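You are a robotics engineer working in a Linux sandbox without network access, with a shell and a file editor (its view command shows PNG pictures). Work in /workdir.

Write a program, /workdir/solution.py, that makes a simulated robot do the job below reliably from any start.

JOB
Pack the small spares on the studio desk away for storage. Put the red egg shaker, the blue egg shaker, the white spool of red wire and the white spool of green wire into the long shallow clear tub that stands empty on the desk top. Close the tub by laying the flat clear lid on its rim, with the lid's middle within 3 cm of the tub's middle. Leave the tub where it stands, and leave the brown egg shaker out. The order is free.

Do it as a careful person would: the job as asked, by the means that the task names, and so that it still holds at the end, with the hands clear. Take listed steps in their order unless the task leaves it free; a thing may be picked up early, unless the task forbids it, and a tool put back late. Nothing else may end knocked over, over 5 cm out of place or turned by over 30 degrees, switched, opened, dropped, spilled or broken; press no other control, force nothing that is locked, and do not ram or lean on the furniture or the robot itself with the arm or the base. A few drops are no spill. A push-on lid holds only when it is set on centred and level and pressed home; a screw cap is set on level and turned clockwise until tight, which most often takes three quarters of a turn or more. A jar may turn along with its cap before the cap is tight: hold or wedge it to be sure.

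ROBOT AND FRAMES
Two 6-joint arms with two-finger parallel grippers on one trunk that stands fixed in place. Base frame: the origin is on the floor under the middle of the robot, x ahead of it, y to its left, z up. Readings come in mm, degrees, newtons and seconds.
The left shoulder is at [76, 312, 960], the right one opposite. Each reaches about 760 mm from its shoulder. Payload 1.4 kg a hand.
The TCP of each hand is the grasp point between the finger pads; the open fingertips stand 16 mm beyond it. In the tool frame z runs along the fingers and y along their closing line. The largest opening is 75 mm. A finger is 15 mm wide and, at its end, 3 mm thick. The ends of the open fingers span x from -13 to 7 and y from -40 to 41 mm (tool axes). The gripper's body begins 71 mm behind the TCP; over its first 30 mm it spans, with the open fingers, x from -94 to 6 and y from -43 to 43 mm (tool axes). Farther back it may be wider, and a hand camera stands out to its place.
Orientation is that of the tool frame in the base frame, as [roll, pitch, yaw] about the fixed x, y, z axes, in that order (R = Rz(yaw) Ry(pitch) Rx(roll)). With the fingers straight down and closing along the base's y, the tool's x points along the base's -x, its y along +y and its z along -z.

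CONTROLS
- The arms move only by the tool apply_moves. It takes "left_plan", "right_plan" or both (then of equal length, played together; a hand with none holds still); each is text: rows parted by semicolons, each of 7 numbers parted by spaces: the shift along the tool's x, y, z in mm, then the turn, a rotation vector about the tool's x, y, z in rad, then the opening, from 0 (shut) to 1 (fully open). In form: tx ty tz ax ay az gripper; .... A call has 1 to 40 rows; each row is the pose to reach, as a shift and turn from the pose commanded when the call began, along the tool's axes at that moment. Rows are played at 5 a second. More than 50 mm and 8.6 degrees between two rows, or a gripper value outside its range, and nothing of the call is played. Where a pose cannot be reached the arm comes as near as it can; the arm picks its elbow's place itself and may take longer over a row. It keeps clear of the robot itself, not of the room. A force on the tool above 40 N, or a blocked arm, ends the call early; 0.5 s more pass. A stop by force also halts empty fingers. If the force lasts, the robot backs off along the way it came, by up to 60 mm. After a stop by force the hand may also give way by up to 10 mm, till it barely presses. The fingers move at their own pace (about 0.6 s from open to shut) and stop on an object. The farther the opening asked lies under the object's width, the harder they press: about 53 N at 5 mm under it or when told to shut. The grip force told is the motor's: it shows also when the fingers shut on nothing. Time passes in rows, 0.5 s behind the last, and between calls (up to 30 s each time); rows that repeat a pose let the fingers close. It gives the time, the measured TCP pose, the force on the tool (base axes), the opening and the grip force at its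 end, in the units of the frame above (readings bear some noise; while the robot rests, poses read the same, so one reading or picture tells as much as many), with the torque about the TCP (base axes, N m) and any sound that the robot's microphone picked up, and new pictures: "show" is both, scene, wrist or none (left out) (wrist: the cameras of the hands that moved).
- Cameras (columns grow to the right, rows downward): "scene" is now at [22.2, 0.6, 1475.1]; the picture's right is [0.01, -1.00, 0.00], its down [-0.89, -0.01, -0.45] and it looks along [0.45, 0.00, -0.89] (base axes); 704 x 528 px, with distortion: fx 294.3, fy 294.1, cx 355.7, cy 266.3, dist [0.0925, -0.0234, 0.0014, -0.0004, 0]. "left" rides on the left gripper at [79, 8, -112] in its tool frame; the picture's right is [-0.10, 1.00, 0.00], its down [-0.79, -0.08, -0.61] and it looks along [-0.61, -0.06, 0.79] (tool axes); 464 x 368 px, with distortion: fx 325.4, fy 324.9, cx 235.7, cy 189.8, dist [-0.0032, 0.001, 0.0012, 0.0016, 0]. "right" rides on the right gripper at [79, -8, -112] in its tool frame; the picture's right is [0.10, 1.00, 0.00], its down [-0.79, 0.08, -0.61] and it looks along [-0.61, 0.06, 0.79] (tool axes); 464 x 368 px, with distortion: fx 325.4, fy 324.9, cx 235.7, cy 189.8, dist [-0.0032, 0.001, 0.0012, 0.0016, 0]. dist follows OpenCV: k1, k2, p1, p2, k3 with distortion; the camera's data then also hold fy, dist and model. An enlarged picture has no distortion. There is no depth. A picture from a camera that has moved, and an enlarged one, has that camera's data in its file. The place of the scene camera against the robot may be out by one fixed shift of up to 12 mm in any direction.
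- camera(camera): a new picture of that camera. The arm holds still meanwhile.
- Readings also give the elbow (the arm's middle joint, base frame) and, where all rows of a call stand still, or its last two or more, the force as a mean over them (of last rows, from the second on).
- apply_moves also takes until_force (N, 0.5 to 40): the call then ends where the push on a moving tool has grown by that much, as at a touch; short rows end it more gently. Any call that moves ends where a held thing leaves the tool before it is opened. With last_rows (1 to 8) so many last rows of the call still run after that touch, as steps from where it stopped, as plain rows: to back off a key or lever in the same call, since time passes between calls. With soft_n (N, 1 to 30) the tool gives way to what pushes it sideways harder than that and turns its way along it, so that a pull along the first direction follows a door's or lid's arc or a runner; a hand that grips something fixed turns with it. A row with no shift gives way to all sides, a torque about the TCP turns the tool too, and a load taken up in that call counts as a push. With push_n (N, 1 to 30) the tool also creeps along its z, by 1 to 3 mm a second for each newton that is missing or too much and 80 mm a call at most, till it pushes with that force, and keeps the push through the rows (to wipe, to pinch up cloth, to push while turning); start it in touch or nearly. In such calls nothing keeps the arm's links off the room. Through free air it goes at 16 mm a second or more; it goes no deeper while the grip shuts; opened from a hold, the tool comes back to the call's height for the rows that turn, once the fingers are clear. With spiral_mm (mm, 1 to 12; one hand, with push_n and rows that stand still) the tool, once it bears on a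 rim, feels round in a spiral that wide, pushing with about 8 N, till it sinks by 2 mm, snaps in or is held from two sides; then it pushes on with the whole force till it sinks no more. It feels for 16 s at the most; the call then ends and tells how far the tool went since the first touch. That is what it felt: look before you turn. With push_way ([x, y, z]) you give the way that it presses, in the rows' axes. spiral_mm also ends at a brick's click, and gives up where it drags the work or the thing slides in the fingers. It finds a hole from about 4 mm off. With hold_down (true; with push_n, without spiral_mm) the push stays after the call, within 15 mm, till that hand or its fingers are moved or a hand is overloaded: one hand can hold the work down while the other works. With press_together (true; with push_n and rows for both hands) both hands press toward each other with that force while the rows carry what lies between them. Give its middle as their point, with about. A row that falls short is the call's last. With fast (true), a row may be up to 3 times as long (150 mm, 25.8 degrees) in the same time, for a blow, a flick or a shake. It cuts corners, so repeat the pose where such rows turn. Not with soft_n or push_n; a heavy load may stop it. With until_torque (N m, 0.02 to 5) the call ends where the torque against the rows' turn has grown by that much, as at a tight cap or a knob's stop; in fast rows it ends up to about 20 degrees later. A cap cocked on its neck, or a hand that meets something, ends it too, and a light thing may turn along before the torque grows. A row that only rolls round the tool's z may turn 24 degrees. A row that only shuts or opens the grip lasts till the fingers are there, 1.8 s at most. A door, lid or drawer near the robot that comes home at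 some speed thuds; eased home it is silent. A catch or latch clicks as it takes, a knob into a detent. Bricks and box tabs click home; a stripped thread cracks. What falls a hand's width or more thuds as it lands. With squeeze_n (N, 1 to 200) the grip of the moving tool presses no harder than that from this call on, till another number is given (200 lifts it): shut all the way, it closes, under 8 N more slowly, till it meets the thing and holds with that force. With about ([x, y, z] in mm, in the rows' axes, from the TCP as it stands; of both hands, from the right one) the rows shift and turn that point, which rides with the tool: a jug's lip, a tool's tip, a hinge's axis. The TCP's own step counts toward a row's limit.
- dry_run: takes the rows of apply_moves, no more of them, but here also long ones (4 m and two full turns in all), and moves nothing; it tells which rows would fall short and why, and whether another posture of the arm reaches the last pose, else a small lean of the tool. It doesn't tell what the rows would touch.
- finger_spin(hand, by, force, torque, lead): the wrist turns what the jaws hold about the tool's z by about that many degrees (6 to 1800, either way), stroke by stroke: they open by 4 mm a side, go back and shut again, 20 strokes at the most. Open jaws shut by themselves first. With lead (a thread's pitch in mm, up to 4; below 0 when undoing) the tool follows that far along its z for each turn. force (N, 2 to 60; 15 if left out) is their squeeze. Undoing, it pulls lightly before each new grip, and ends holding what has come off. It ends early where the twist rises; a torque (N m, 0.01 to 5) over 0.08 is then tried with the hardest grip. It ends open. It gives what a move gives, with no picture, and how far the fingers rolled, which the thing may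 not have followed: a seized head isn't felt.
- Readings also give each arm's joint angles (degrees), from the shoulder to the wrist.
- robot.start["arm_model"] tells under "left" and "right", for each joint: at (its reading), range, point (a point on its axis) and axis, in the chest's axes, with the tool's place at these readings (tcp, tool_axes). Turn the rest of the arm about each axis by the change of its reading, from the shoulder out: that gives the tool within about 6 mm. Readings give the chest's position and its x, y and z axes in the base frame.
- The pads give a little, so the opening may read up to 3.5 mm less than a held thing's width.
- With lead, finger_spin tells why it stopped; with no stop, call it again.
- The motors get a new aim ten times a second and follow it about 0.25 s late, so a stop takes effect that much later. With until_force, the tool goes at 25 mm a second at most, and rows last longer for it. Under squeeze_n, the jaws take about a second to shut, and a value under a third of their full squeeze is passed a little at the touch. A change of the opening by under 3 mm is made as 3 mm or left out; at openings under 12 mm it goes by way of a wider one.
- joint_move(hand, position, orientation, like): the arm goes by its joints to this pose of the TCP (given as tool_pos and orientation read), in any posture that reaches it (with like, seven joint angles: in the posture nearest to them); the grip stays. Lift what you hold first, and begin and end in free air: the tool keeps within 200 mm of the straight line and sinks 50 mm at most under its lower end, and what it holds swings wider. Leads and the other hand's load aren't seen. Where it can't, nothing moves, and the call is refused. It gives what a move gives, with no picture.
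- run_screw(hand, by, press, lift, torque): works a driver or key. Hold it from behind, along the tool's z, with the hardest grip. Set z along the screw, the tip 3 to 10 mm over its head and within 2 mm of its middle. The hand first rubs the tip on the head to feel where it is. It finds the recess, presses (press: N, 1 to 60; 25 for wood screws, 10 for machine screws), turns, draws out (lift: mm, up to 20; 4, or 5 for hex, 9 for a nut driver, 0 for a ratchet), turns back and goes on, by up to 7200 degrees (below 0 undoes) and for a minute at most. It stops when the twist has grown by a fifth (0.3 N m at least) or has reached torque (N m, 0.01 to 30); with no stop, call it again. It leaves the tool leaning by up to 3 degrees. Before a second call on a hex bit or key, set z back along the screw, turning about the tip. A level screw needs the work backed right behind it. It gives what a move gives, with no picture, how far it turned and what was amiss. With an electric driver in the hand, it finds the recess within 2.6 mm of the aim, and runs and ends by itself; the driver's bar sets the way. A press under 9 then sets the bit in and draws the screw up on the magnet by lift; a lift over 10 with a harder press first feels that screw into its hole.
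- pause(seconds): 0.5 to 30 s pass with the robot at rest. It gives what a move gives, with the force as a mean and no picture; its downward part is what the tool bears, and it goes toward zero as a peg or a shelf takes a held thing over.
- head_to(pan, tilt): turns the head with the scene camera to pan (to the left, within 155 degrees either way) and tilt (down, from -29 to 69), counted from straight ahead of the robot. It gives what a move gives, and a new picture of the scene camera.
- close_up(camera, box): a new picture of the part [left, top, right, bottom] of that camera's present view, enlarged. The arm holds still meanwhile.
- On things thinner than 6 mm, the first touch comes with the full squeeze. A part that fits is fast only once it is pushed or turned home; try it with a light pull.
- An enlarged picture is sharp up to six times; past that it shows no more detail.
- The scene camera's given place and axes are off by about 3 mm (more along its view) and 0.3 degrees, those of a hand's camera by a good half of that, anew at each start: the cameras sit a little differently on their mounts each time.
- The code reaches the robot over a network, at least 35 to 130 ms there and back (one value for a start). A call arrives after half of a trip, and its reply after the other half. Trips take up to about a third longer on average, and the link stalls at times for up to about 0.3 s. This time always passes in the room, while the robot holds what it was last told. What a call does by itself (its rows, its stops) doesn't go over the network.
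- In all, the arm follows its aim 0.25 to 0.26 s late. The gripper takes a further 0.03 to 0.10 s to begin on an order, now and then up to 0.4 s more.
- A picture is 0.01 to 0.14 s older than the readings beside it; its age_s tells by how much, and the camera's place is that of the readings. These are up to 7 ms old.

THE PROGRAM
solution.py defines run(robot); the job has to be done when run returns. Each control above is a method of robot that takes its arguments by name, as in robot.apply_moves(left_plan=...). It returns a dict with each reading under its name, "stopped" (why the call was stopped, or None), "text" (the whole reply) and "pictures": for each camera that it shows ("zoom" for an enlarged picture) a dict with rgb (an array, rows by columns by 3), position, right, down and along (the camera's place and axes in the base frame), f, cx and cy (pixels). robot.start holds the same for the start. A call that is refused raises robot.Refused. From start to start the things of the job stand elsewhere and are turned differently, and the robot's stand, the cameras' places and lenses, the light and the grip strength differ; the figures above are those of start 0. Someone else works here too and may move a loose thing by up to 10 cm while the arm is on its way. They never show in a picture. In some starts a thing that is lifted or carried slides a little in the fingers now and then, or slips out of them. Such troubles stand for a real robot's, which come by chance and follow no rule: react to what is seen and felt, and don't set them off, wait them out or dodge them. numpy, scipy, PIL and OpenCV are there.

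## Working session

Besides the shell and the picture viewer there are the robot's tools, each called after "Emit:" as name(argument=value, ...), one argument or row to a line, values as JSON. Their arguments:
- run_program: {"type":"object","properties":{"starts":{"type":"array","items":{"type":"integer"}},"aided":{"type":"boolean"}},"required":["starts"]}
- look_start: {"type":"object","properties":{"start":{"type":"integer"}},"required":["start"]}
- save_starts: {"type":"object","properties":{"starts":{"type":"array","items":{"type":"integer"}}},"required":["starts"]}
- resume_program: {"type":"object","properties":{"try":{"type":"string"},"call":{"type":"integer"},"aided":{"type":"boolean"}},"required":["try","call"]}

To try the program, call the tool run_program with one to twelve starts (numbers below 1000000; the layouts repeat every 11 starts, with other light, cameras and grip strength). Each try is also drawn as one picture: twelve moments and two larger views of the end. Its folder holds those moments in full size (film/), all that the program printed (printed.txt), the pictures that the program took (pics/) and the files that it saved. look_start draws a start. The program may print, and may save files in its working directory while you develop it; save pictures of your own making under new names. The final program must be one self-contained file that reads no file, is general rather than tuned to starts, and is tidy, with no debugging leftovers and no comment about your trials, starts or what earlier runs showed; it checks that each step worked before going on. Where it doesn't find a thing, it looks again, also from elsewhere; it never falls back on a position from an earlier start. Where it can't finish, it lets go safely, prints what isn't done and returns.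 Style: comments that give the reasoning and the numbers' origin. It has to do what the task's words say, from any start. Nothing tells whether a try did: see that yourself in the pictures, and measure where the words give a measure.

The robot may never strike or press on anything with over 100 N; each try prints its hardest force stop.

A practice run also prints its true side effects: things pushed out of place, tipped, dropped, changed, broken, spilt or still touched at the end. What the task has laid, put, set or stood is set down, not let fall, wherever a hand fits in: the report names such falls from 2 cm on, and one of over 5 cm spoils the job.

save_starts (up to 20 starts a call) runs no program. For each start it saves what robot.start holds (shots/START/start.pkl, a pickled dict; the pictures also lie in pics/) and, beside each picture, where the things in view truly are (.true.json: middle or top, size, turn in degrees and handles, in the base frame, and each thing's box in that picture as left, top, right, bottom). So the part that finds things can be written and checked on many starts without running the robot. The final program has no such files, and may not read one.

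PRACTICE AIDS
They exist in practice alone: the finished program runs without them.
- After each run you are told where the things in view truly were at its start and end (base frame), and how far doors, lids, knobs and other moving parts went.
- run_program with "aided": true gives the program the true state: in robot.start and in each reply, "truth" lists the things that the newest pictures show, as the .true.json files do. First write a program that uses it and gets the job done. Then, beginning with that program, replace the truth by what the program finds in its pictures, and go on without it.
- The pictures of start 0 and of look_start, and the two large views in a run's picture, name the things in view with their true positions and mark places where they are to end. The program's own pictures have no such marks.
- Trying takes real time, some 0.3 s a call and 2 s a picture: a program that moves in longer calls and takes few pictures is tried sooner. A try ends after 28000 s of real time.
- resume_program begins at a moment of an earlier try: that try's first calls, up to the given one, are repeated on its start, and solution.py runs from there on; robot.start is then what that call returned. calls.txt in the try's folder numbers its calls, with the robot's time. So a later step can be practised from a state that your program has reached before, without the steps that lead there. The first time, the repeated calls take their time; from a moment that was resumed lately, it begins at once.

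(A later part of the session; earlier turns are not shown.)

View /workdir/pics/m0.png

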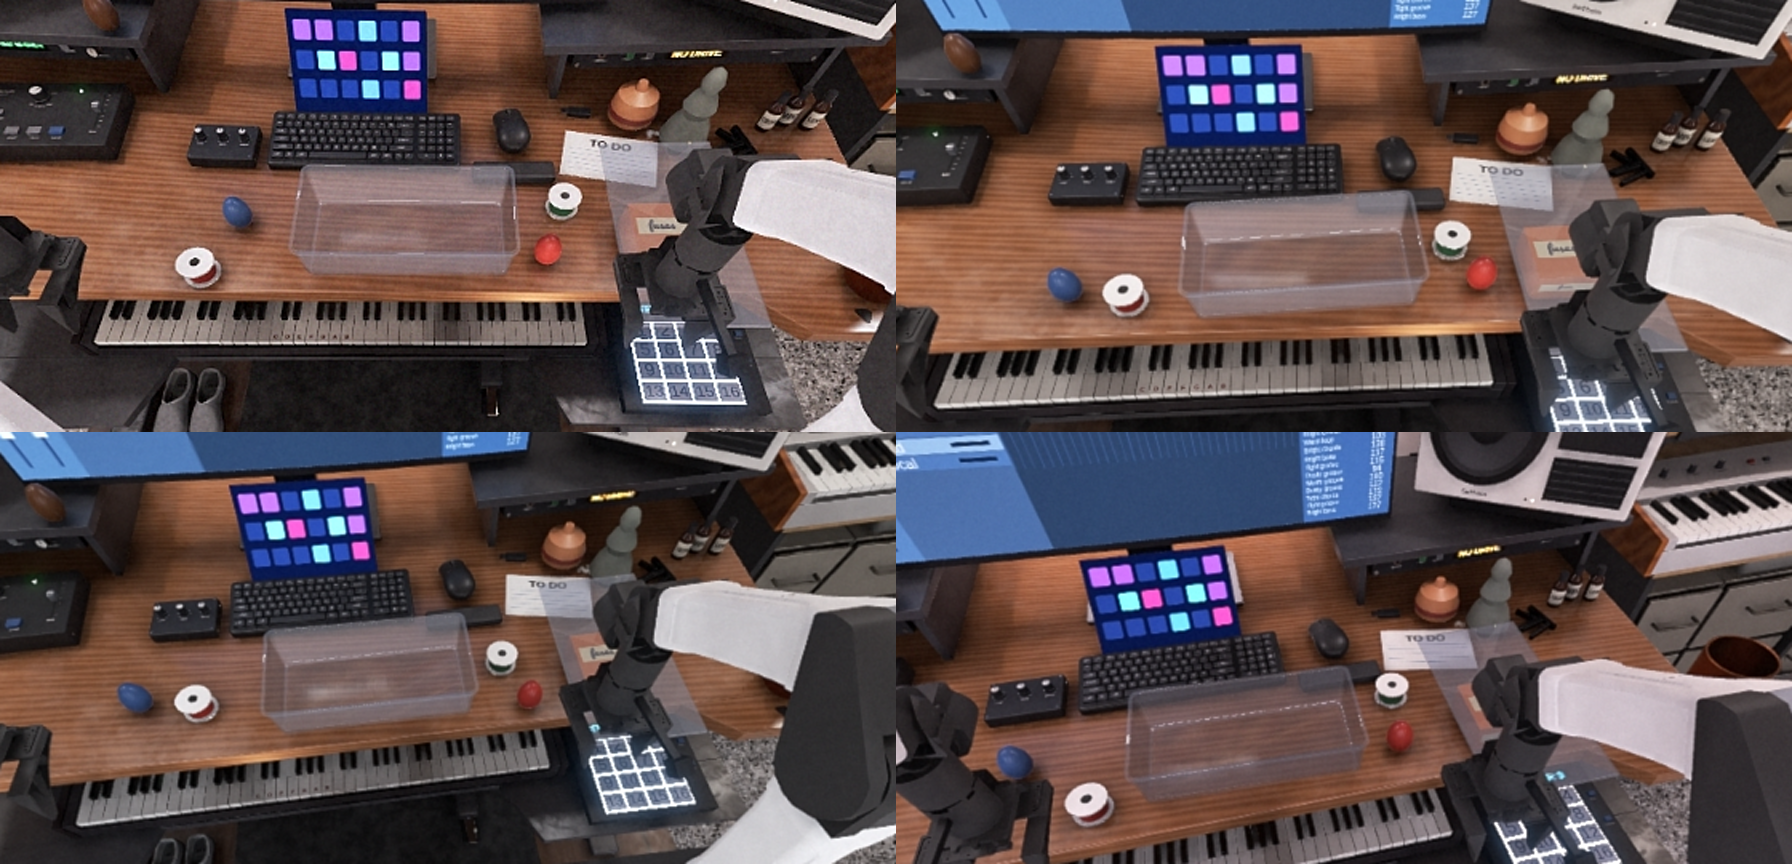

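View /workdir/pics/m1.png

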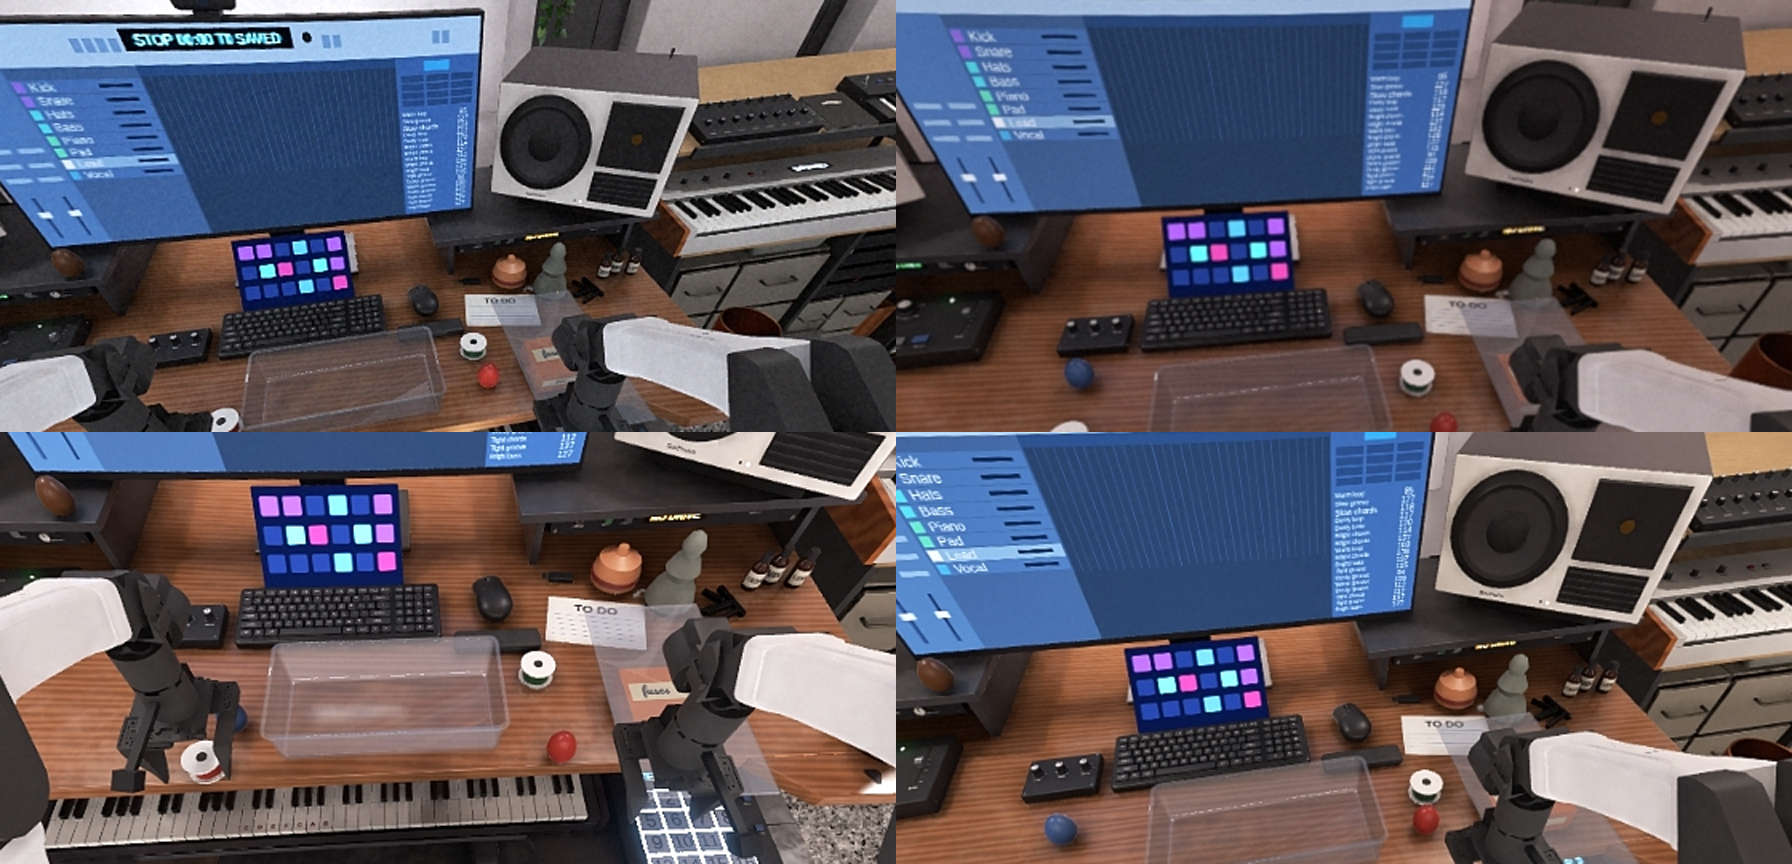

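View /workdir/pics/m2.png

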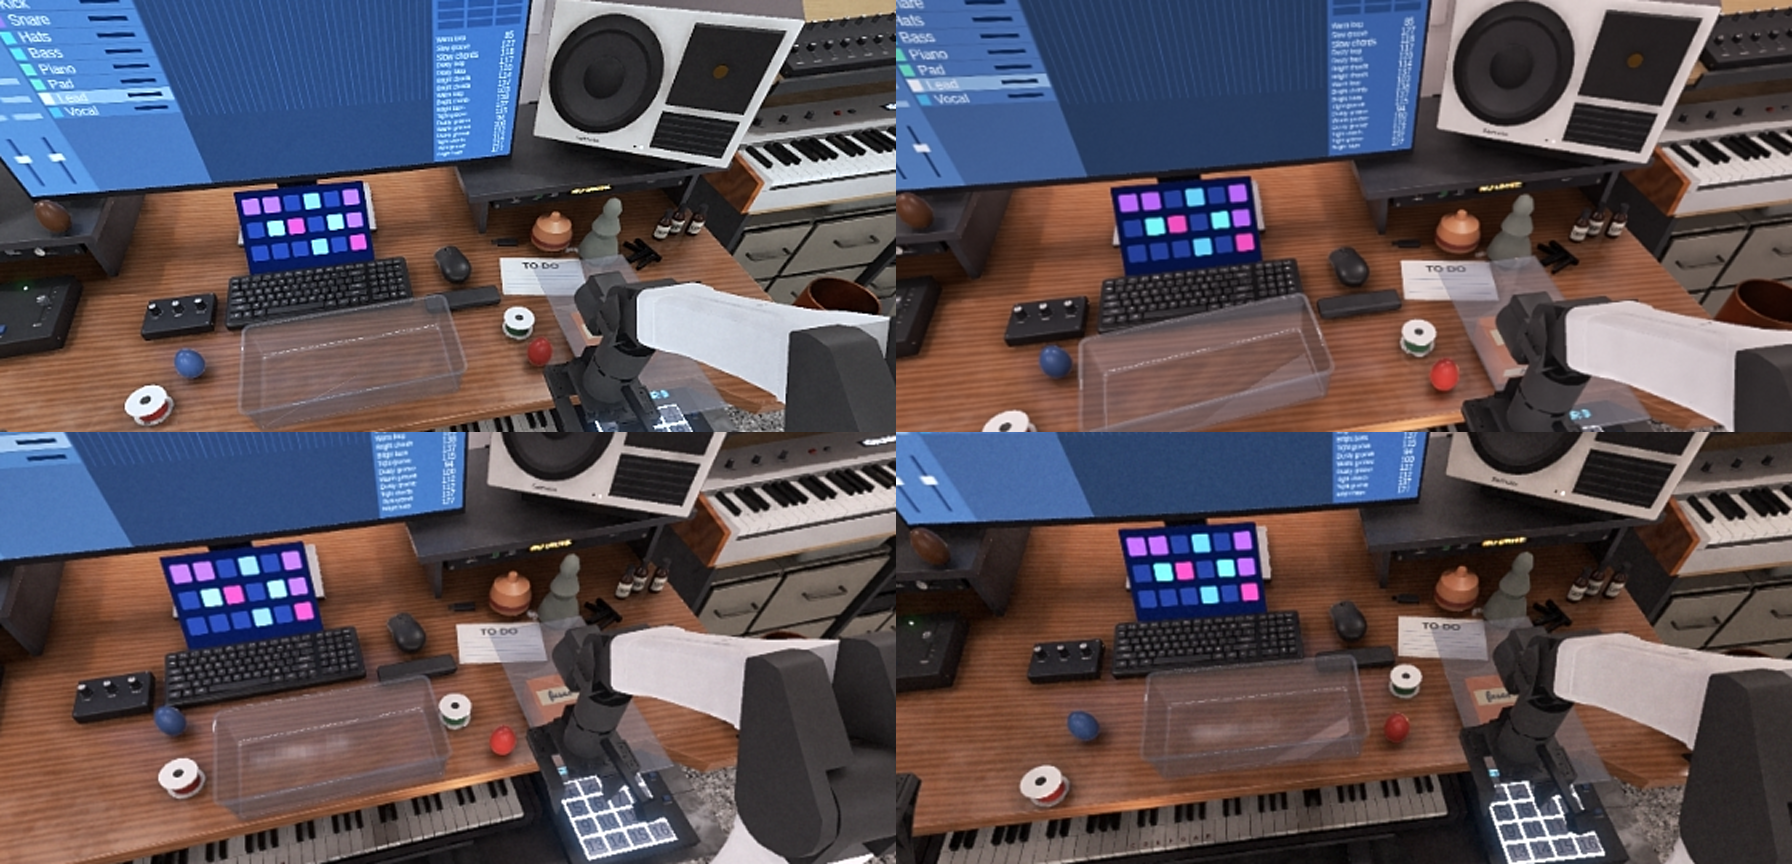

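```bash
mkdir -p /workdir/dev; cd /workdir/dev; cat > kin.py <<'E'
import numpy as np
from scipy.spatial.transform import Rotation as Rot
class Chain:
    def __init__(s, m, chest):
        idx=[0,1,3,4,5,6]
        s.at=np.array(m['at'])[idx]; s.rng=np.array(m['range'])[idx]
        s.pt=np.array(m['point'])[idx]+chest; s.ax=np.array(m['axis'])[idx]
        s.ax/=np.linalg.norm(s.ax,axis=1)[:,None]
        s.tcp=np.array(m['tcp'])+chest; s.R=Rot.from_matrix(np.array(m['tool_axes']).T).as_matrix()
    def fk(s,q):
        R=np.eye(3);t=np.zeros(3);P=[];A=[]
        for i in range(6):
            p=R@s.pt[i]+t;a=R@s.ax[i];P.append(p);A.append(a)
            Ri=Rot.from_rotvec(a*np.radians(q[i]-s.at[i])).as_matrix()
            R=Ri@R;t=Ri@(t-p)+p
        return R@s.tcp+t,R@s.R,np.array(P),np.array(A)
    def ik(s,p,R,q):
        q=np.array(q,float)
        for _ in range(100):
            c,C,P,A=s.fk(q)
            e=np.r_[p-c,200*Rot.from_matrix(R@C.T).as_rotvec()]
            if np.linalg.norm(e)<0.05:break
            J=np.vstack([np.cross(A,c-P).T,200*A.T])
            d=np.degrees(np.linalg.solve(J.T@J+25*np.eye(6),J.T@e))
            d*=min(1,15/np.abs(d).max())
            q=np.clip(q+d,s.rng[:,0],s.rng[:,1])
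        return q,np.linalg.norm(e)
def side(az,pitch,up):
    a,p=np.radians([az,pitch])
    z=np.array([np.cos(a)*np.cos(p),np.sin(a)*np.cos(p),-np.sin(p)])
    x=up*np.array([np.sin(a),-np.cos(a),0]) # up=+1: x to the right, y = z cross x
    return np.c_[x,np.cross(z,x),z]
def down(yaw,lean=0):
    return Rot.from_euler('z',yaw,degrees=True).as_matrix()@Rot.from_euler('y',-lean,degrees=True).as_matrix()@np.diag([-1.,1,-1])
E
python3 -c "
from kin import *
import pickle
np.set_printoptions(precision=0,suppress=True,linewidth=200)
s=pickle.load(open('../shots/0/start.pkl','rb'))
c=Chain(s['arm_model']['right'],np.array([0,0,960.]))
for lid in [(510,-370),(560,-420),(510,-420),(560,-370)]:
  for up in (1,-1):
    for az in (-30,-45,-55):
        R=side(az,4,up)
        d=80/abs(np.sin(np.radians(az)))
        p=np.array([lid[0],lid[1],880])-d*np.array([np.cos(np.radians(az)),np.sin(np.radians(az)),0])
        best=min((c.ik(p,R,[20,20,140,-60,y,r]) for y in (50,130) for r in (-90,90)),key=lambda a:a[1])
        P=c.fk(best[0])[2]
        print(lid,up,az,p,best[0],round(best[1],1),P[3])
for tub in [(530,50),(594,-9),(590,76),(505,35)]:
  for up in (1,-1):
    for az in (60,45,35):
        R=side(az,2,up)
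        d=80/abs(np.cos(np.radians(az)))
        p=np.array([tub[0]-20,tub[1],900])-d*np.array([np.cos(np.radians(az)),np.sin(np.radians(az)),0])
        best=min((c.ik(p,R,[20,20,140,-60,y,r]) for y in (50,130) for r in (-90,90)),key=lambda a:a[1])
        P=c.fk(best[0])[2]
        print(tub,up,az,p,best[0],round(best[1],1),P[3])
print('down')
for p in [(438,-204,840),(657,-262,840),(645,-214,840),(594,-60,840),(590,20,840),(657,-262,950),(590,20,950),(700,-262,840)]:
  for lean in (0,15,30):
    az=np.degrees(np.arctan2(p[1]+300,p[0]-60))
    print(p,lean,*c.ik(np.array(p,float),down(az,lean),c.at))
"
```

```text
(510, -370) 1 -30 [ 371. -290.  880.] [ 35.  43. 161. -88. 154. -82.] 67.0 [ 186. -213.  906.]
(510, -370) 1 -45 [ 430. -290.  880.] [ 29.  42. 139. -77. 164. -76.] 0.0 [ 281. -177.  910.]
(510, -370) 1 -55 [ 454. -290.  880.] [ 27.  43. 125. -51. 171. -63.] 0.0 [ 336. -159.  925.]
(510, -370) -1 -30 [ 371. -290.  880.] [ 21.  64. 175. -88. 141.  95.] 276.6 [ 133. -272.  898.]
(510, -370) -1 -45 [ 430. -290.  880.] [ 23.  42. 159. -88. 158. 100.] 54.7 [ 212. -234.  907.]
(510, -370) -1 -55 [ 454. -290.  880.] [ 25.  38. 147. -74. 169. 111.] 0.0 [ 260. -208.  919.]
(560, -420) 1 -30 [ 421. -340.  880.] [ 19.  43. 157. -88. 139. -85.] 69.5 [ 225. -244.  901.]
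(560, -420) 1 -45 [ 480. -340.  880.] [ 18.  45. 132. -79. 153. -82.] 0.0 [ 324. -214.  903.]
(560, -420) 1 -55 [ 504. -340.  880.] [ 17.  49. 118. -64. 162. -78.] 0.0 [ 376. -200.  908.]
(560, -420) -1 -30 [ 421. -340.  880.] [  1.  48. 175. -88. 121.  92.] 214.0 [ 153. -297.  917.]
(560, -420) -1 -45 [ 480. -340.  880.] [ 10.  43. 151. -88. 144.  96.] 44.6 [ 257. -266.  901.]
(560, -420) -1 -55 [ 504. -340.  880.] [ 13.  43. 140. -82. 157. 100.] 0.0 [ 302. -245.  905.]
(510, -420) 1 -30 [ 371. -340.  880.] [ 23.  46. 170. -88. 143. -85.] 130.5 [ 166. -254.  910.]
(510, -420) 1 -45 [ 430. -340.  880.] [ 21.  43. 144. -87. 156. -81.] 0.0 [ 276. -218.  904.]
(510, -420) 1 -55 [ 454. -340.  880.] [ 20.  44. 131. -70. 164. -76.] 0.0 [ 327. -203.  911.]
(510, -420) -1 -30 [ 371. -340.  880.] [  50.   96.  175.  -88.  178. -118.] 263.0 [  84. -272.  877.]
(510, -420) -1 -45 [ 430. -340.  880.] [ 12.  44. 165. -88. 147.  96.] 114.9 [ 195. -272.  907.]
(510, -420) -1 -55 [ 454. -340.  880.] [ 15.  41. 151. -88. 160. 101.] 13.3 [ 253. -248.  907.]
(560, -370) 1 -30 [ 421. -290.  880.] [ 29.  43. 151. -88. 148. -83.] 33.5 [ 234. -205.  902.]
(560, -370) 1 -45 [ 480. -290.  880.] [ 25.  46. 128. -72. 160. -79.] 0.0 [ 328. -173.  907.]
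(560, -370) 1 -55 [ 504. -290.  880.] [ 24.  49. 113. -52. 168. -70.] 0.0 [ 381. -157.  917.]
(560, -370) -1 -30 [ 421. -290.  880.] [ 16.  46. 175. -88. 136.  94.] 190.4 [ 151. -274.  920.]
(560, -370) -1 -45 [ 480. -290.  880.] [ 20.  42. 148. -88. 154.  98.] 12.6 [ 262. -228.  904.]
(560, -370) -1 -55 [ 504. -290.  880.] [ 21.  42. 136. -72. 166. 106.] 0.0 [ 306. -205.  912.]
(530, 50) 1 60 [430. -89. 900.] [ 20.  40. 155. -88.  50. -92.] 76.1 [ 233. -238.  911.]
(530, 50) 1 45 [430. -30. 900.] [ 40.  41. 149. -88.  85. -90.] 52.5 [ 222. -166.  909.]
(530, 50) 1 35 [430.  -6. 900.] [ 48.  42. 142. -88. 103. -90.] 19.7 [ 219. -121.  909.]
(530, 50) -1 60 [430. -89. 900.] [  8.  42. 139. -87.  38.  87.] 0.0 [ 312. -265.  910.]
(530, 50) -1 45 [430. -30. 900.] [ 23.  41. 143. -88.  68.  89.] 24.0 [ 275. -208.  909.]
(530, 50) -1 35 [430.  -6. 900.] [ 32.  41. 144. -88.  87.  90.] 29.7 [ 255. -177.  909.]
(594, -9) 1 60 [ 494. -148.  900.] [  6.  41. 142. -88.  36. -93.] 9.1 [ 299. -277.  910.]
(594, -9) 1 45 [494. -89. 900.] [ 24.  42. 143. -88.  69. -91.] 22.8 [ 277. -205.  909.]
(594, -9) 1 35 [494. -65. 900.] [ 33.  42. 139. -88.  88. -90.] 9.7 [ 270. -164.  908.]
(594, -9) -1 60 [ 494. -148.  900.] [ -2.  47. 123. -75.  28.  86.] 0.0 [ 375. -311.  911.]
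(594, -9) -1 45 [494. -89. 900.] [ 10.  44. 132. -84.  55.  89.] 0.0 [ 335. -251.  909.]
(594, -9) -1 35 [494. -65. 900.] [ 18.  43. 136. -87.  73.  89.] 0.0 [ 313. -219.  909.]
(590, 76) 1 60 [490. -63. 900.] [ 21.  42. 138. -88.  51. -92.] 0.0 [ 300. -210.  909.]
(590, 76) 1 45 [490.  -4. 900.] [ 37.  44. 133. -85.  82. -90.] 0.0 [ 282. -135.  908.]
(590, 76) 1 35 [490.  20. 900.] [ 44.  46. 127. -81.  99. -90.] 0.0 [276. -91. 908.]
(590, 76) -1 60 [490. -63. 900.] [ 11.  47. 122. -76.  41.  88.] 0.0 [ 372. -242.  910.]
(590, 76) -1 45 [490.  -4. 900.] [ 23.  46. 127. -81.  68.  89.] 0.0 [ 336. -182.  909.]
(590, 76) -1 35 [490.  20. 900.] [ 31.  46. 128. -81.  86.  90.] 0.0 [ 315. -149.  908.]
(505, 35) 1 60 [ 405. -104.  900.] [ 18.  40. 164. -88.  48. -92.] 121.4 [ 197. -254.  915.]
(505, 35) 1 45 [405. -45. 900.] [ 41.  40. 157. -88.  86. -90.] 93.8 [ 192. -186.  911.]
(505, 35) 1 35 [405. -21. 900.] [ 50.  41. 149. -88. 105. -89.] 50.7 [ 194. -139.  909.]
(505, 35) -1 60 [ 405. -104.  900.] [  6.  41. 145. -88.  36.  87.] 18.4 [ 286. -277.  910.]
(505, 35) -1 45 [405. -45. 900.] [ 22.  40. 151. -88.  67.  89.] 56.2 [ 247. -223.  909.]
(505, 35) -1 35 [405. -21. 900.] [ 32.  40. 152. -88.  87.  90.] 66.0 [ 227. -195.  909.]
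down
(438, -204, 840) 0 [14. 41. 81. 58. 90. -0.] 0.012389132377856042
(438, -204, 840) 15 [ 14.  28. 102.  35.  90.  -0.] 0.004773381297447378
(438, -204, 840) 30 [ 14.  17. 120.  12.  90.  -0.] 0.008303326486576008
(657, -262, 840) 0 [ 4. 71. 28. 68. 90. -0.] 79.75280359738336
(657, -262, 840) 15 [ 4. 70. 28. 60. 90. -0.] 37.27782743744166
(657, -262, 840) 30 [ 4. 68. 34. 48. 90. -0.] 0.0028432781840432414
(645, -214, 840) 0 [ 8. 70. 28. 69. 90. -0.] 75.24752105553995
(645, -214, 840) 15 [ 8. 70. 28. 61. 90. -0.] 32.799713314874936
(645, -214, 840) 30 [ 8. 64. 41. 45. 90. -0.] 0.004866320899134885
(594, -60, 840) 0 [24. 70. 28. 69. 90. -0.] 70.2303571006151
(594, -60, 840) 15 [24. 71. 25. 66. 90. -0.] 36.06260261624606
(594, -60, 840) 30 [24. 61. 46. 42. 90. -0.] 0.0023570574414537833
(590, 20, 840) 0 [31. 84.  2. 87. 90.  0.] 115.36930336333972
(590, 20, 840) 15 [31. 83.  2. 76. 90.  0.] 63.67620761631269
(590, 20, 840) 30 [31. 82.  5. 62. 90. -0.] 11.379133152037681
(657, -262, 950) 0 [ 4. 60. 28. 75. 90. -0.] 102.60335494065933
(657, -262, 950) 15 [ 4. 59. 28. 67. 90. -0.] 60.26425381375457
(657, -262, 950) 30 [ 4. 59. 28. 60. 90. -0.] 19.137159600362278
(590, 20, 950) 0 [31. 61. 28. 73. 90. -0.] 115.52658850852036
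(590, 20, 950) 15 [31. 67. 13. 74. 90. -0.] 75.80135403474203
(590, 20, 950) 30 [31. 73.  2. 73. 90. -0.] 37.915551122804516
(700, -262, 840) 0 [ 3. 71. 28. 63. 90. -0.] 107.62368650967888
(700, -262, 840) 15 [ 3. 71. 28. 55. 90. -0.] 65.1349926431221
(700, -262, 840) 30 [ 3. 72. 28. 46. 90. -0.] 22.970512898778264
```

```bash
cd /workdir/dev; cat > srch.py <<'E'
from kin import *
import pickle
np.set_printoptions(precision=0,suppress=True,linewidth=200)
s=pickle.load(open('../shots/0/start.pkl','rb'))
c=Chain(s['arm_model']['right'],np.array([0,0,960.]))
def best(p,R,up):
    return min((c.ik(p,R,q) for q in ([20,40,120,-60,130,-90*up],[20,40,120,-60,50,-90*up])),key=lambda a:a[1])
def marg(p,R,up):
    q,e=best(p,R,up)
    if e>1: return -e,q
    return np.minimum(q-c.rng[:,0],c.rng[:,1]-q).min(),q
lids=[(510,-370),(560,-420),(510,-420)]
tubs=[(530,50),(594,-9),(590,76),(505,35),(530,0)]
for up in (1,-1):
  for u in (-40,0,40,80):
    for az in (-70,-60,-50,-40):
        g=np.array([u,84.])
        m=[marg(np.r_[np.array(l)+g,880],side(az,4,up),up) for l in lids]
        g2=np.array([-g[1],g[0]])
        n=[marg(np.r_[np.array(l)+g2-[15,0],902],side(az+90,2,up),up) for l in tubs]
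        roll=np.cross(np.r_[-g,0],side(az,0,up)[:,2])[2]
        print(up,u,az,'roll arm',round(roll),np.array([a[0] for a in m]),np.array([a[0] for a in n]))
E
time python3 srch.py
```

```text
1 -40 -70 roll arm -9 [-57.   3.   2.] [  5.   4.  15.   0. -13.]
1 -40 -60 roll arm 7 [ 4. 11.  9.] [  1.   1.  11. -22. -35.]
1 -40 -50 roll arm 23 [12. 21. 13.] [-11.   0.   9. -42. -52.]
1 -40 -40 roll arm 39 [10. 12.  3.] [-20.   0.   8. -54. -58.]
1 0 -70 roll arm 29 [-31.   4.   3.] [11.  9. 21.  7.  3.]
1 0 -60 roll arm 42 [ 5. 13. 11.] [ 7.  6. 17.  2. -3.]
1 0 -50 roll arm 54 [14. 23. 19.] [  4.   4.  14.  -7. -19.]
1 0 -40 roll arm 64 [15. 18. 10.] [  2.   4.  12. -20. -28.]
1 40 -70 roll arm 66 [2. 5. 4.] [17. 15. 27. 13. 10.]
1 40 -60 roll arm 77 [ 7. 14. 12.] [13. 11. 22.  8.  5.]
1 40 -50 roll arm 85 [16. 24. 22.] [ 9.  9. 19.  5.  2.]
1 40 -40 roll arm 90 [21. 25. 17.] [ 7.  8. 17.  2.  0.]
1 80 -70 roll arm 104 [-1.  6.  5.] [24. 20. 30. 20. 16.]
1 80 -60 roll arm 111 [ 8. 15. 14.] [19. 16. 29. 15. 11.]
1 80 -50 roll arm 115 [18. 25. 24.] [15. 14. 25. 11.  8.]
1 80 -40 roll arm 116 [27. 32. 23.] [13. 12. 23.  8.  6.]
-1 -40 -70 roll arm -9 [-400.  -59. -127.] [-19.   0.   8. -52. -58.]
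-1 -40 -60 roll arm 7 [-38.  14.  10.] [-20.   1.   8. -55. -52.]
-1 -40 -50 roll arm 23 [  4.   4. -28.] [-11.   4.  10. -43. -35.]
-1 -40 -40 roll arm 39 [-46. -17. -79.] [  1.   8.  13. -23. -13.]
-1 0 -70 roll arm 29 [-338.  -29.  -70.] [  2.   4.  13. -17. -26.]
-1 0 -60 roll arm 42 [ 0. 15. 14.] [  1.   4.  12. -23. -27.]
-1 0 -50 roll arm 54 [ 9. 11.  2.] [  2.   7.  13. -18. -16.]
-1 0 -40 roll arm 64 [ -7.   4. -28.] [ 4. 10. 16. -4.  0.]
-1 40 -70 roll arm 66 [-252.  -10.  -35.] [ 8.  8. 18.  3.  1.]
-1 40 -60 roll arm 77 [ 6. 16. 15.] [ 6.  8. 17.  1.  0.]
-1 40 -50 roll arm 85 [14. 17.  9.] [ 7. 10. 18.  2.  1.]
-1 40 -40 roll arm 90 [ 6. 12.  3.] [ 9. 13. 20.  3.  4.]
-1 80 -70 roll arm 104 [-174.    1.  -14.] [13. 13. 23.  9.  6.]
-1 80 -60 roll arm 111 [ 9. 17. 16.] [12. 12. 22.  7.  5.]
-1 80 -50 roll arm 115 [19. 22. 16.] [12. 13. 23.  7.  6.]
-1 80 -40 roll arm 116 [13. 19. 10.] [13. 16. 24.  8.  7.]
real	0m2.292s
user	0m2.468s
sys	0m0.028s
```

```bash
cd /workdir; cat > solution.py <<'E'
import numpy as np, pickle, time
def run(robot):
    out=[]
    def keep(r): out.append(r); return r
    print(dir(robot))
    r=keep(robot.joint_move(hand='right',position=[250,-520,1000],orientation=[180,0,150])); print(r['text'])
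    r=keep(robot.joint_move(hand='left',position=[250,520,1000],orientation=[180,0,-150])); print(r['text'])
    for pan,tilt in [(-60,40),(60,40),(0,25),(-8,52)]:
        r=keep(robot.head_to(pan=pan,tilt=tilt)); print(r['text'])
    for box in [(230,150,410,285),(400,150,620,315),(130,170,290,290)]:
        r=keep(robot.close_up(camera='scene',box=list(box))); print(r['text']); print({k:(v if k!='rgb' else v.shape) for k,v in r['pictures']['zoom'].items()})
    pickle.dump(out,open('out.pkl','wb'))
E
```

```text
(no output)
```

Emit:
run_program(
  starts=[0],
  aided=true,
)

```text
start 0: the program ran to its end; ended at 10 s after 9 calls; force stops 0; side effects: none; picture: runs/002_start0/film.png
truly, at the start (base frame, mm): wire spool middle [456.0, 379.0, 835.0], turned 134.0 degrees; clear tub top [530.0, 50.0, 823.0], turned 0.0 degrees; egg shaker middle [559.0, 335.0, 848.0], turned 56.0 degrees; egg shaker middle [488.0, -178.0, 848.0], turned -135.0 degrees; wire spool middle [596.0, -216.0, 835.0], turned 10.0 degrees; tub lid middle [510.0, -370.0, 873.0], turned -90.0 degrees; clear tub middle [530.0, 50.0, 857.0], turned 0.0 degrees; fuse box middle [510.0, -370.0, 845.0], turned -90.0 degrees; white note key middle [479.0, 537.0, 610.0], slid to -0.0 (shut 0.0, open 9.0); white note key middle [479.0, 561.0, 610.0], slid to -0.0 (shut 0.0, open 9.0); white note key middle [487.0, 512.0, 610.0], slid to -0.0 (shut 0.0, open 9.0); white note key middle [487.0, 492.0, 610.0], slid to -0.0 (shut 0.0, open 9.0); white note key middle [479.0, 467.0, 610.0], slid to -0.0 (shut 0.0, open 9.0); step thirteen pad button middle [338.0, -420.0, 587.0], slid to -0.0 (shut 0.0, open 3.0); white note key middle [487.0, 586.0, 610.0], slid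 to -0.0 (shut 0.0, open 9.0); white note key middle [479.0, -262.0, 610.0], slid to -0.0 (shut 0.0, open 9.0)
truly, at the end (base frame, mm): wire spool middle [456.0, 379.0, 835.0], turned 134.0 degrees; clear tub top [530.0, 50.0, 823.0], turned 0.0 degrees; egg shaker middle [559.0, 335.0, 848.0], turned 56.0 degrees; egg shaker middle [488.0, -178.0, 848.0], turned -135.0 degrees; wire spool middle [596.0, -216.0, 835.0], turned 10.0 degrees; tub lid middle [510.0, -370.0, 873.0], turned -90.0 degrees; clear tub middle [530.0, 50.0, 857.0], turned 0.0 degrees; guitar pick middle [380.0, -639.0, 821.0], turned -90.0 degrees; copper tumbler middle [440.0, -675.0, 888.0], turned -90.0 degrees; fuse box middle [510.0, -370.0, 845.0], turned -90.0 degrees; step fifteen pad button middle [338.0, -514.0, 587.0], slid to -0.0 (shut 0.0, open 3.0); step sixteen pad button middle [338.0, -561.0, 587.0], slid to -0.0 (shut 0.0, open 3.0); step fourteen pad button middle [338.0, -467.0, 587.0], slid to -0.0 (shut 0.0, open 3.0); step thirteen pad button middle [338.0, -420.0, 587.0], slid to -0.0 (shut 0.0, open 3.0); step eleven pad button middle [382.0, -514.0, 587.0], slid to -0.0 (shut 0.0, open 3.0); step twelve pad button middle [382.0, -561.0, 587.0], slid to -0.0 (shut 0.0, open 3.0)
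truly, parts that move: white note key slides from 0 (shut) to 9 (open) mm: -0 at the start, -0 to -0 on the way, -0 at the end; step thirteen pad button slides from 0 (shut) to 3 (open) mm: -0 at the start, -0 to -0 on the way, -0 at the end; step fifteen pad button slides from 0 (shut) to 3 (open) mm: -0 at the start, -0 to -0 on the way, -0 at the end; step sixteen pad button slides from 0 (shut) to 3 (open) mm: -0 at the start, -0 to -0 on the way, -0 at the end; step fourteen pad button slides from 0 (shut) to 3 (open) mm: -0 at the start, -0 to -0 on the way, -0 at the end; step eleven pad button slides from 0 (shut) to 3 (open) mm: -0 at the start, -0 to -0 on the way, -0 at the end; step twelve pad button slides from 0 (shut) to 3 (open) mm: -0 at the start, -0 to -0 on the way, -0 at the end; step ten pad button slides from 0 (shut) to 3 (open) mm: -0 at the start, -0 to -0 on the way, -0 at the end
right_elbow: [115.1, -358.0, 1217.0]
chest position: [-0.1, 0.2, 960.0]
chest axes: [[1.0, 0.0, 0.0], [0.0, 1.0, 0.0], [0.0, 0.0, 1.0]]
head pan, tilt: [60.1, 40.0]
t: 8.2
left_tool_pos: [249.3, 520.0, 1001.0]
left_orientation: [179.7, 0.2, -150.2]
left_force: [-1.5, -1.9, -0.1]
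left_wrist_torque: [0.0, -0.02, -0.04]
left_opening: 75.0
left_grasp_force: 0.1
left_joint angles: [-46.6, 13.1, 0.0, 85.1, 81.5, 90.3, -16.8]
left_elbow: [115.2, 358.0, 1217.2]
right_tool_pos: [249.2, -519.2, 999.9]
right_orientation: [180.0, 0.1, 149.7]
right_force: [-1.1, 2.5, -1.3]
right_wrist_torque: [-0.05, 0.0, -0.04]
right_opening: 75.0
right_grasp_force: 0.0
right_joint angles: [-46.7, 13.1, 0.0, 85.4, 81.4, 90.0, -16.5]
right_elbow: [115.1, -358.0, 1217.0]
chest position: [-0.1, 0.2, 960.0]
chest axes: [[1.0, 0.0, 0.0], [0.0, 1.0, 0.0], [0.0, 0.0, 1.0]]
head pan, tilt: [0.0, 25.1]
t: 9.6
left_tool_pos: [249.4, 520.0, 1001.0]
left_orientation: [179.7, 0.2, -150.2]
left_force: [-1.4, -1.0, -0.8]
left_wrist_torque: [0.03, 0.03, -0.01]
left_opening: 75.0
left_grasp_force: 0.1
left_joint angles: [-46.6, 13.1, 0.0, 85.1, 81.5, 90.3, -16.8]
left_elbow: [115.2, 358.0, 1217.2]
right_tool_pos: [249.2, -519.3, 999.9]
right_orientation: [180.0, 0.1, 149.7]
right_force: [-1.4, 2.1, 0.0]
right_wrist_torque: [-0.05, -0.01, 0.0]
right_opening: 75.0
right_grasp_force: 0.1
right_joint angles: [-46.8, 13.1, 0.0, 85.4, 81.4, 90.0, -16.5]
right_elbow: [115.1, -358.0, 1217.0]
chest position: [-0.1, 0.2, 960.0]
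chest axes: [[1.0, 0.0, 0.0], [0.0, 1.0, 0.0], [0.0, 0.0, 1.0]]
head pan, tilt: [-7.9, 52.0]
3.93 times; it has an f, cx and cy of its own
{'position': array([  35.7,  -11.4, 1490. ]), 'right': array([-0.1375, -0.9905,  0.    ]), 'down': array([-0.7811,  0.1084, -0.615 ]), 'along': array([ 0.6091, -0.0846, -0.7885]), 'f': 1156.5, 'cx': 488.5, 'cy': 451.3, 'age_s': 0.029, 'rgb': (525, 704, 3)}
3.21 times; it has an f, cx and cy of its own
{'position': array([  35.7,  -11.4, 1490. ]), 'right': array([-0.1375, -0.9905,  0.    ]), 'down': array([-0.7811,  0.1085, -0.615 ]), 'along': array([ 0.6091, -0.0846, -0.7886]), 'f': 946.0, 'cx': -121.4, 'cy': 368.9, 'age_s': 0.032, 'rgb': (525, 704, 3)}
4.42 times; it has an f, cx and cy of its own
{'position': array([  35.7,  -11.4, 1490. ]), 'right': array([-0.1375, -0.9905,  0.    ]), 'down': array([-0.7811,  0.1085, -0.6149]), 'along': array([ 0.6091, -0.0846, -0.7886]), 'f': 1300.4, 'cx': 972.6, 'cy': 420.5, 'age_s': 0.023, 'rgb': (525, 704, 3)}
```

```bash
cd /workdir; ls runs/002_start0 runs/002_start0/pics; head -40 runs/002_start0/printed.txt | cut -c1-400; cat runs/002_start0/calls.txt; python3 -c "
import pickle,cv2,numpy as np
o=pickle.load(open('runs/002_start0/out.pkl','rb'))
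a=[r['pictures']['scene']['rgb'] for r in o[2:6]]
cv2.imwrite('pics/a.png',np.vstack([np.hstack(a[:2]),np.hstack(a[2:])])[:,:,::-1])
a=[r['pictures']['zoom']['rgb'] for r in o[6:9]]
cv2.imwrite('pics/b.png',np.vstack([np.hstack(a[:2]),np.hstack([a[2],a[2]*0])])[:,:,::-1])
print(o[-1].keys())
"
```

```text
runs/002_start0:
calls.txt
film
film.png
out.pkl
pics
printed.txt
solution.py

runs/002_start0/pics:
000_left.json
000_left.png
000_right.json
000_right.png
000_scene.json
000_scene.png
003_scene.json
003_scene.png
004_scene.json
004_scene.png
005_scene.json
005_scene.png
006_scene.json
006_scene.png
007_zoom.json
007_zoom.png
008_zoom.json
008_zoom.png
009_zoom.json
009_zoom.png
['Refused', '__class__', '__delattr__', '__dict__', '__dir__', '__doc__', '__eq__', '__firstlineno__', '__format__', '__ge__', '__getattr__', '__getattribute__', '__getstate__', '__gt__', '__hash__', '__init__', '__init_subclass__', '__le__', '__lt__', '__module__', '__ne__', '__new__', '__reduce__', '__reduce_ex__', '__repr__', '__setattr__', '__sizeof__', '__static_attributes__', '__str__', '__s
t: 1.3
left_tool_pos: [327.1, 536.5, 887.5]
left_orientation: [179.4, 0.2, -180.0]
left_force: [0.4, -0.4, -0.4]
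left_wrist_torque: [0.0, 0.01, 0.0]
left_opening: 75.0
left_grasp_force: 0.2
left_joint angles: [-37.1, 28.1, 0.0, 90.5, 60.8, 90.4, -37.1]
left_elbow: [175.1, 387.0, 1192.9]
right_tool_pos: [249.2, -518.8, 999.8]
right_orientation: [-180.0, 0.1, 149.8]
right_force: [-0.5, 2.6, -2.0]
right_wrist_torque: [-0.08, -0.02, -0.1]
right_opening: 75.0
right_grasp_force: 0.0
right_joint angles: [-46.7, 13.0, 0.0, 85.5, 81.4, 89.9, -16.5]
right_elbow: [115.1, -358.0, 1217.0]
chest position: [-0.1, 0.2, 960.0]
chest axes: [[1.0, -0.0001, 0.0], [0.0001, 1.0, 0.0], [0.0, 0.0, 1.0]]
head pan, tilt: [0.5, 63.3]
t: 2.2
left_tool_pos: [249.3, 520.4, 1001.0]
left_orientation: [179.6, 0.2, -150.4]
left_force: [-2.0, -1.5, -1.2]
left_wrist_torque: [0.03, -0.02, -0.03]
left_opening: 75.0
left_grasp_force: 0.1
left_joint angles: [-46.6, 13.1, 0.0, 85.1, 81.4, 90.3, -17.1]
left_elbow: [115.2, 358.0, 1217.2]
right_tool_pos: [249.2, -519.0, 999.8]
right_orientation: [180.0, 0.1, 149.7]
right_force: [-1.7, 2.6, -2.9]
right_wrist_torque: [-0.05, 0.01, -0.04]
right_opening: 75.0
right_grasp_force: 0.1
right_joint angles: [-46.7, 13.0, 0.0, 85.5, 81.4, 90.0, -16.5]
right_elbow: [115.1, -358.0, 1217.0]
chest position: [-0.1, 0.2, 960.0]
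chest axes: [[1.0, 0.0, 0.0], [0.0, 1.0, 0.0], [0.0, 0.0, 1.0]]
1 1.3 s joint_move
2 2.2 s joint_move
3 4.0 s head_to
4 6.5 s head_to
5 8.2 s head_to
6 9.6 s head_to
7 9.7 s close_up
8 9.8 s close_up
9 9.9 s close_up
dict_keys(['stopped', 'text', '4.42 times; it has an f, cx and cy of its own', 'truth', 'pictures'])
```

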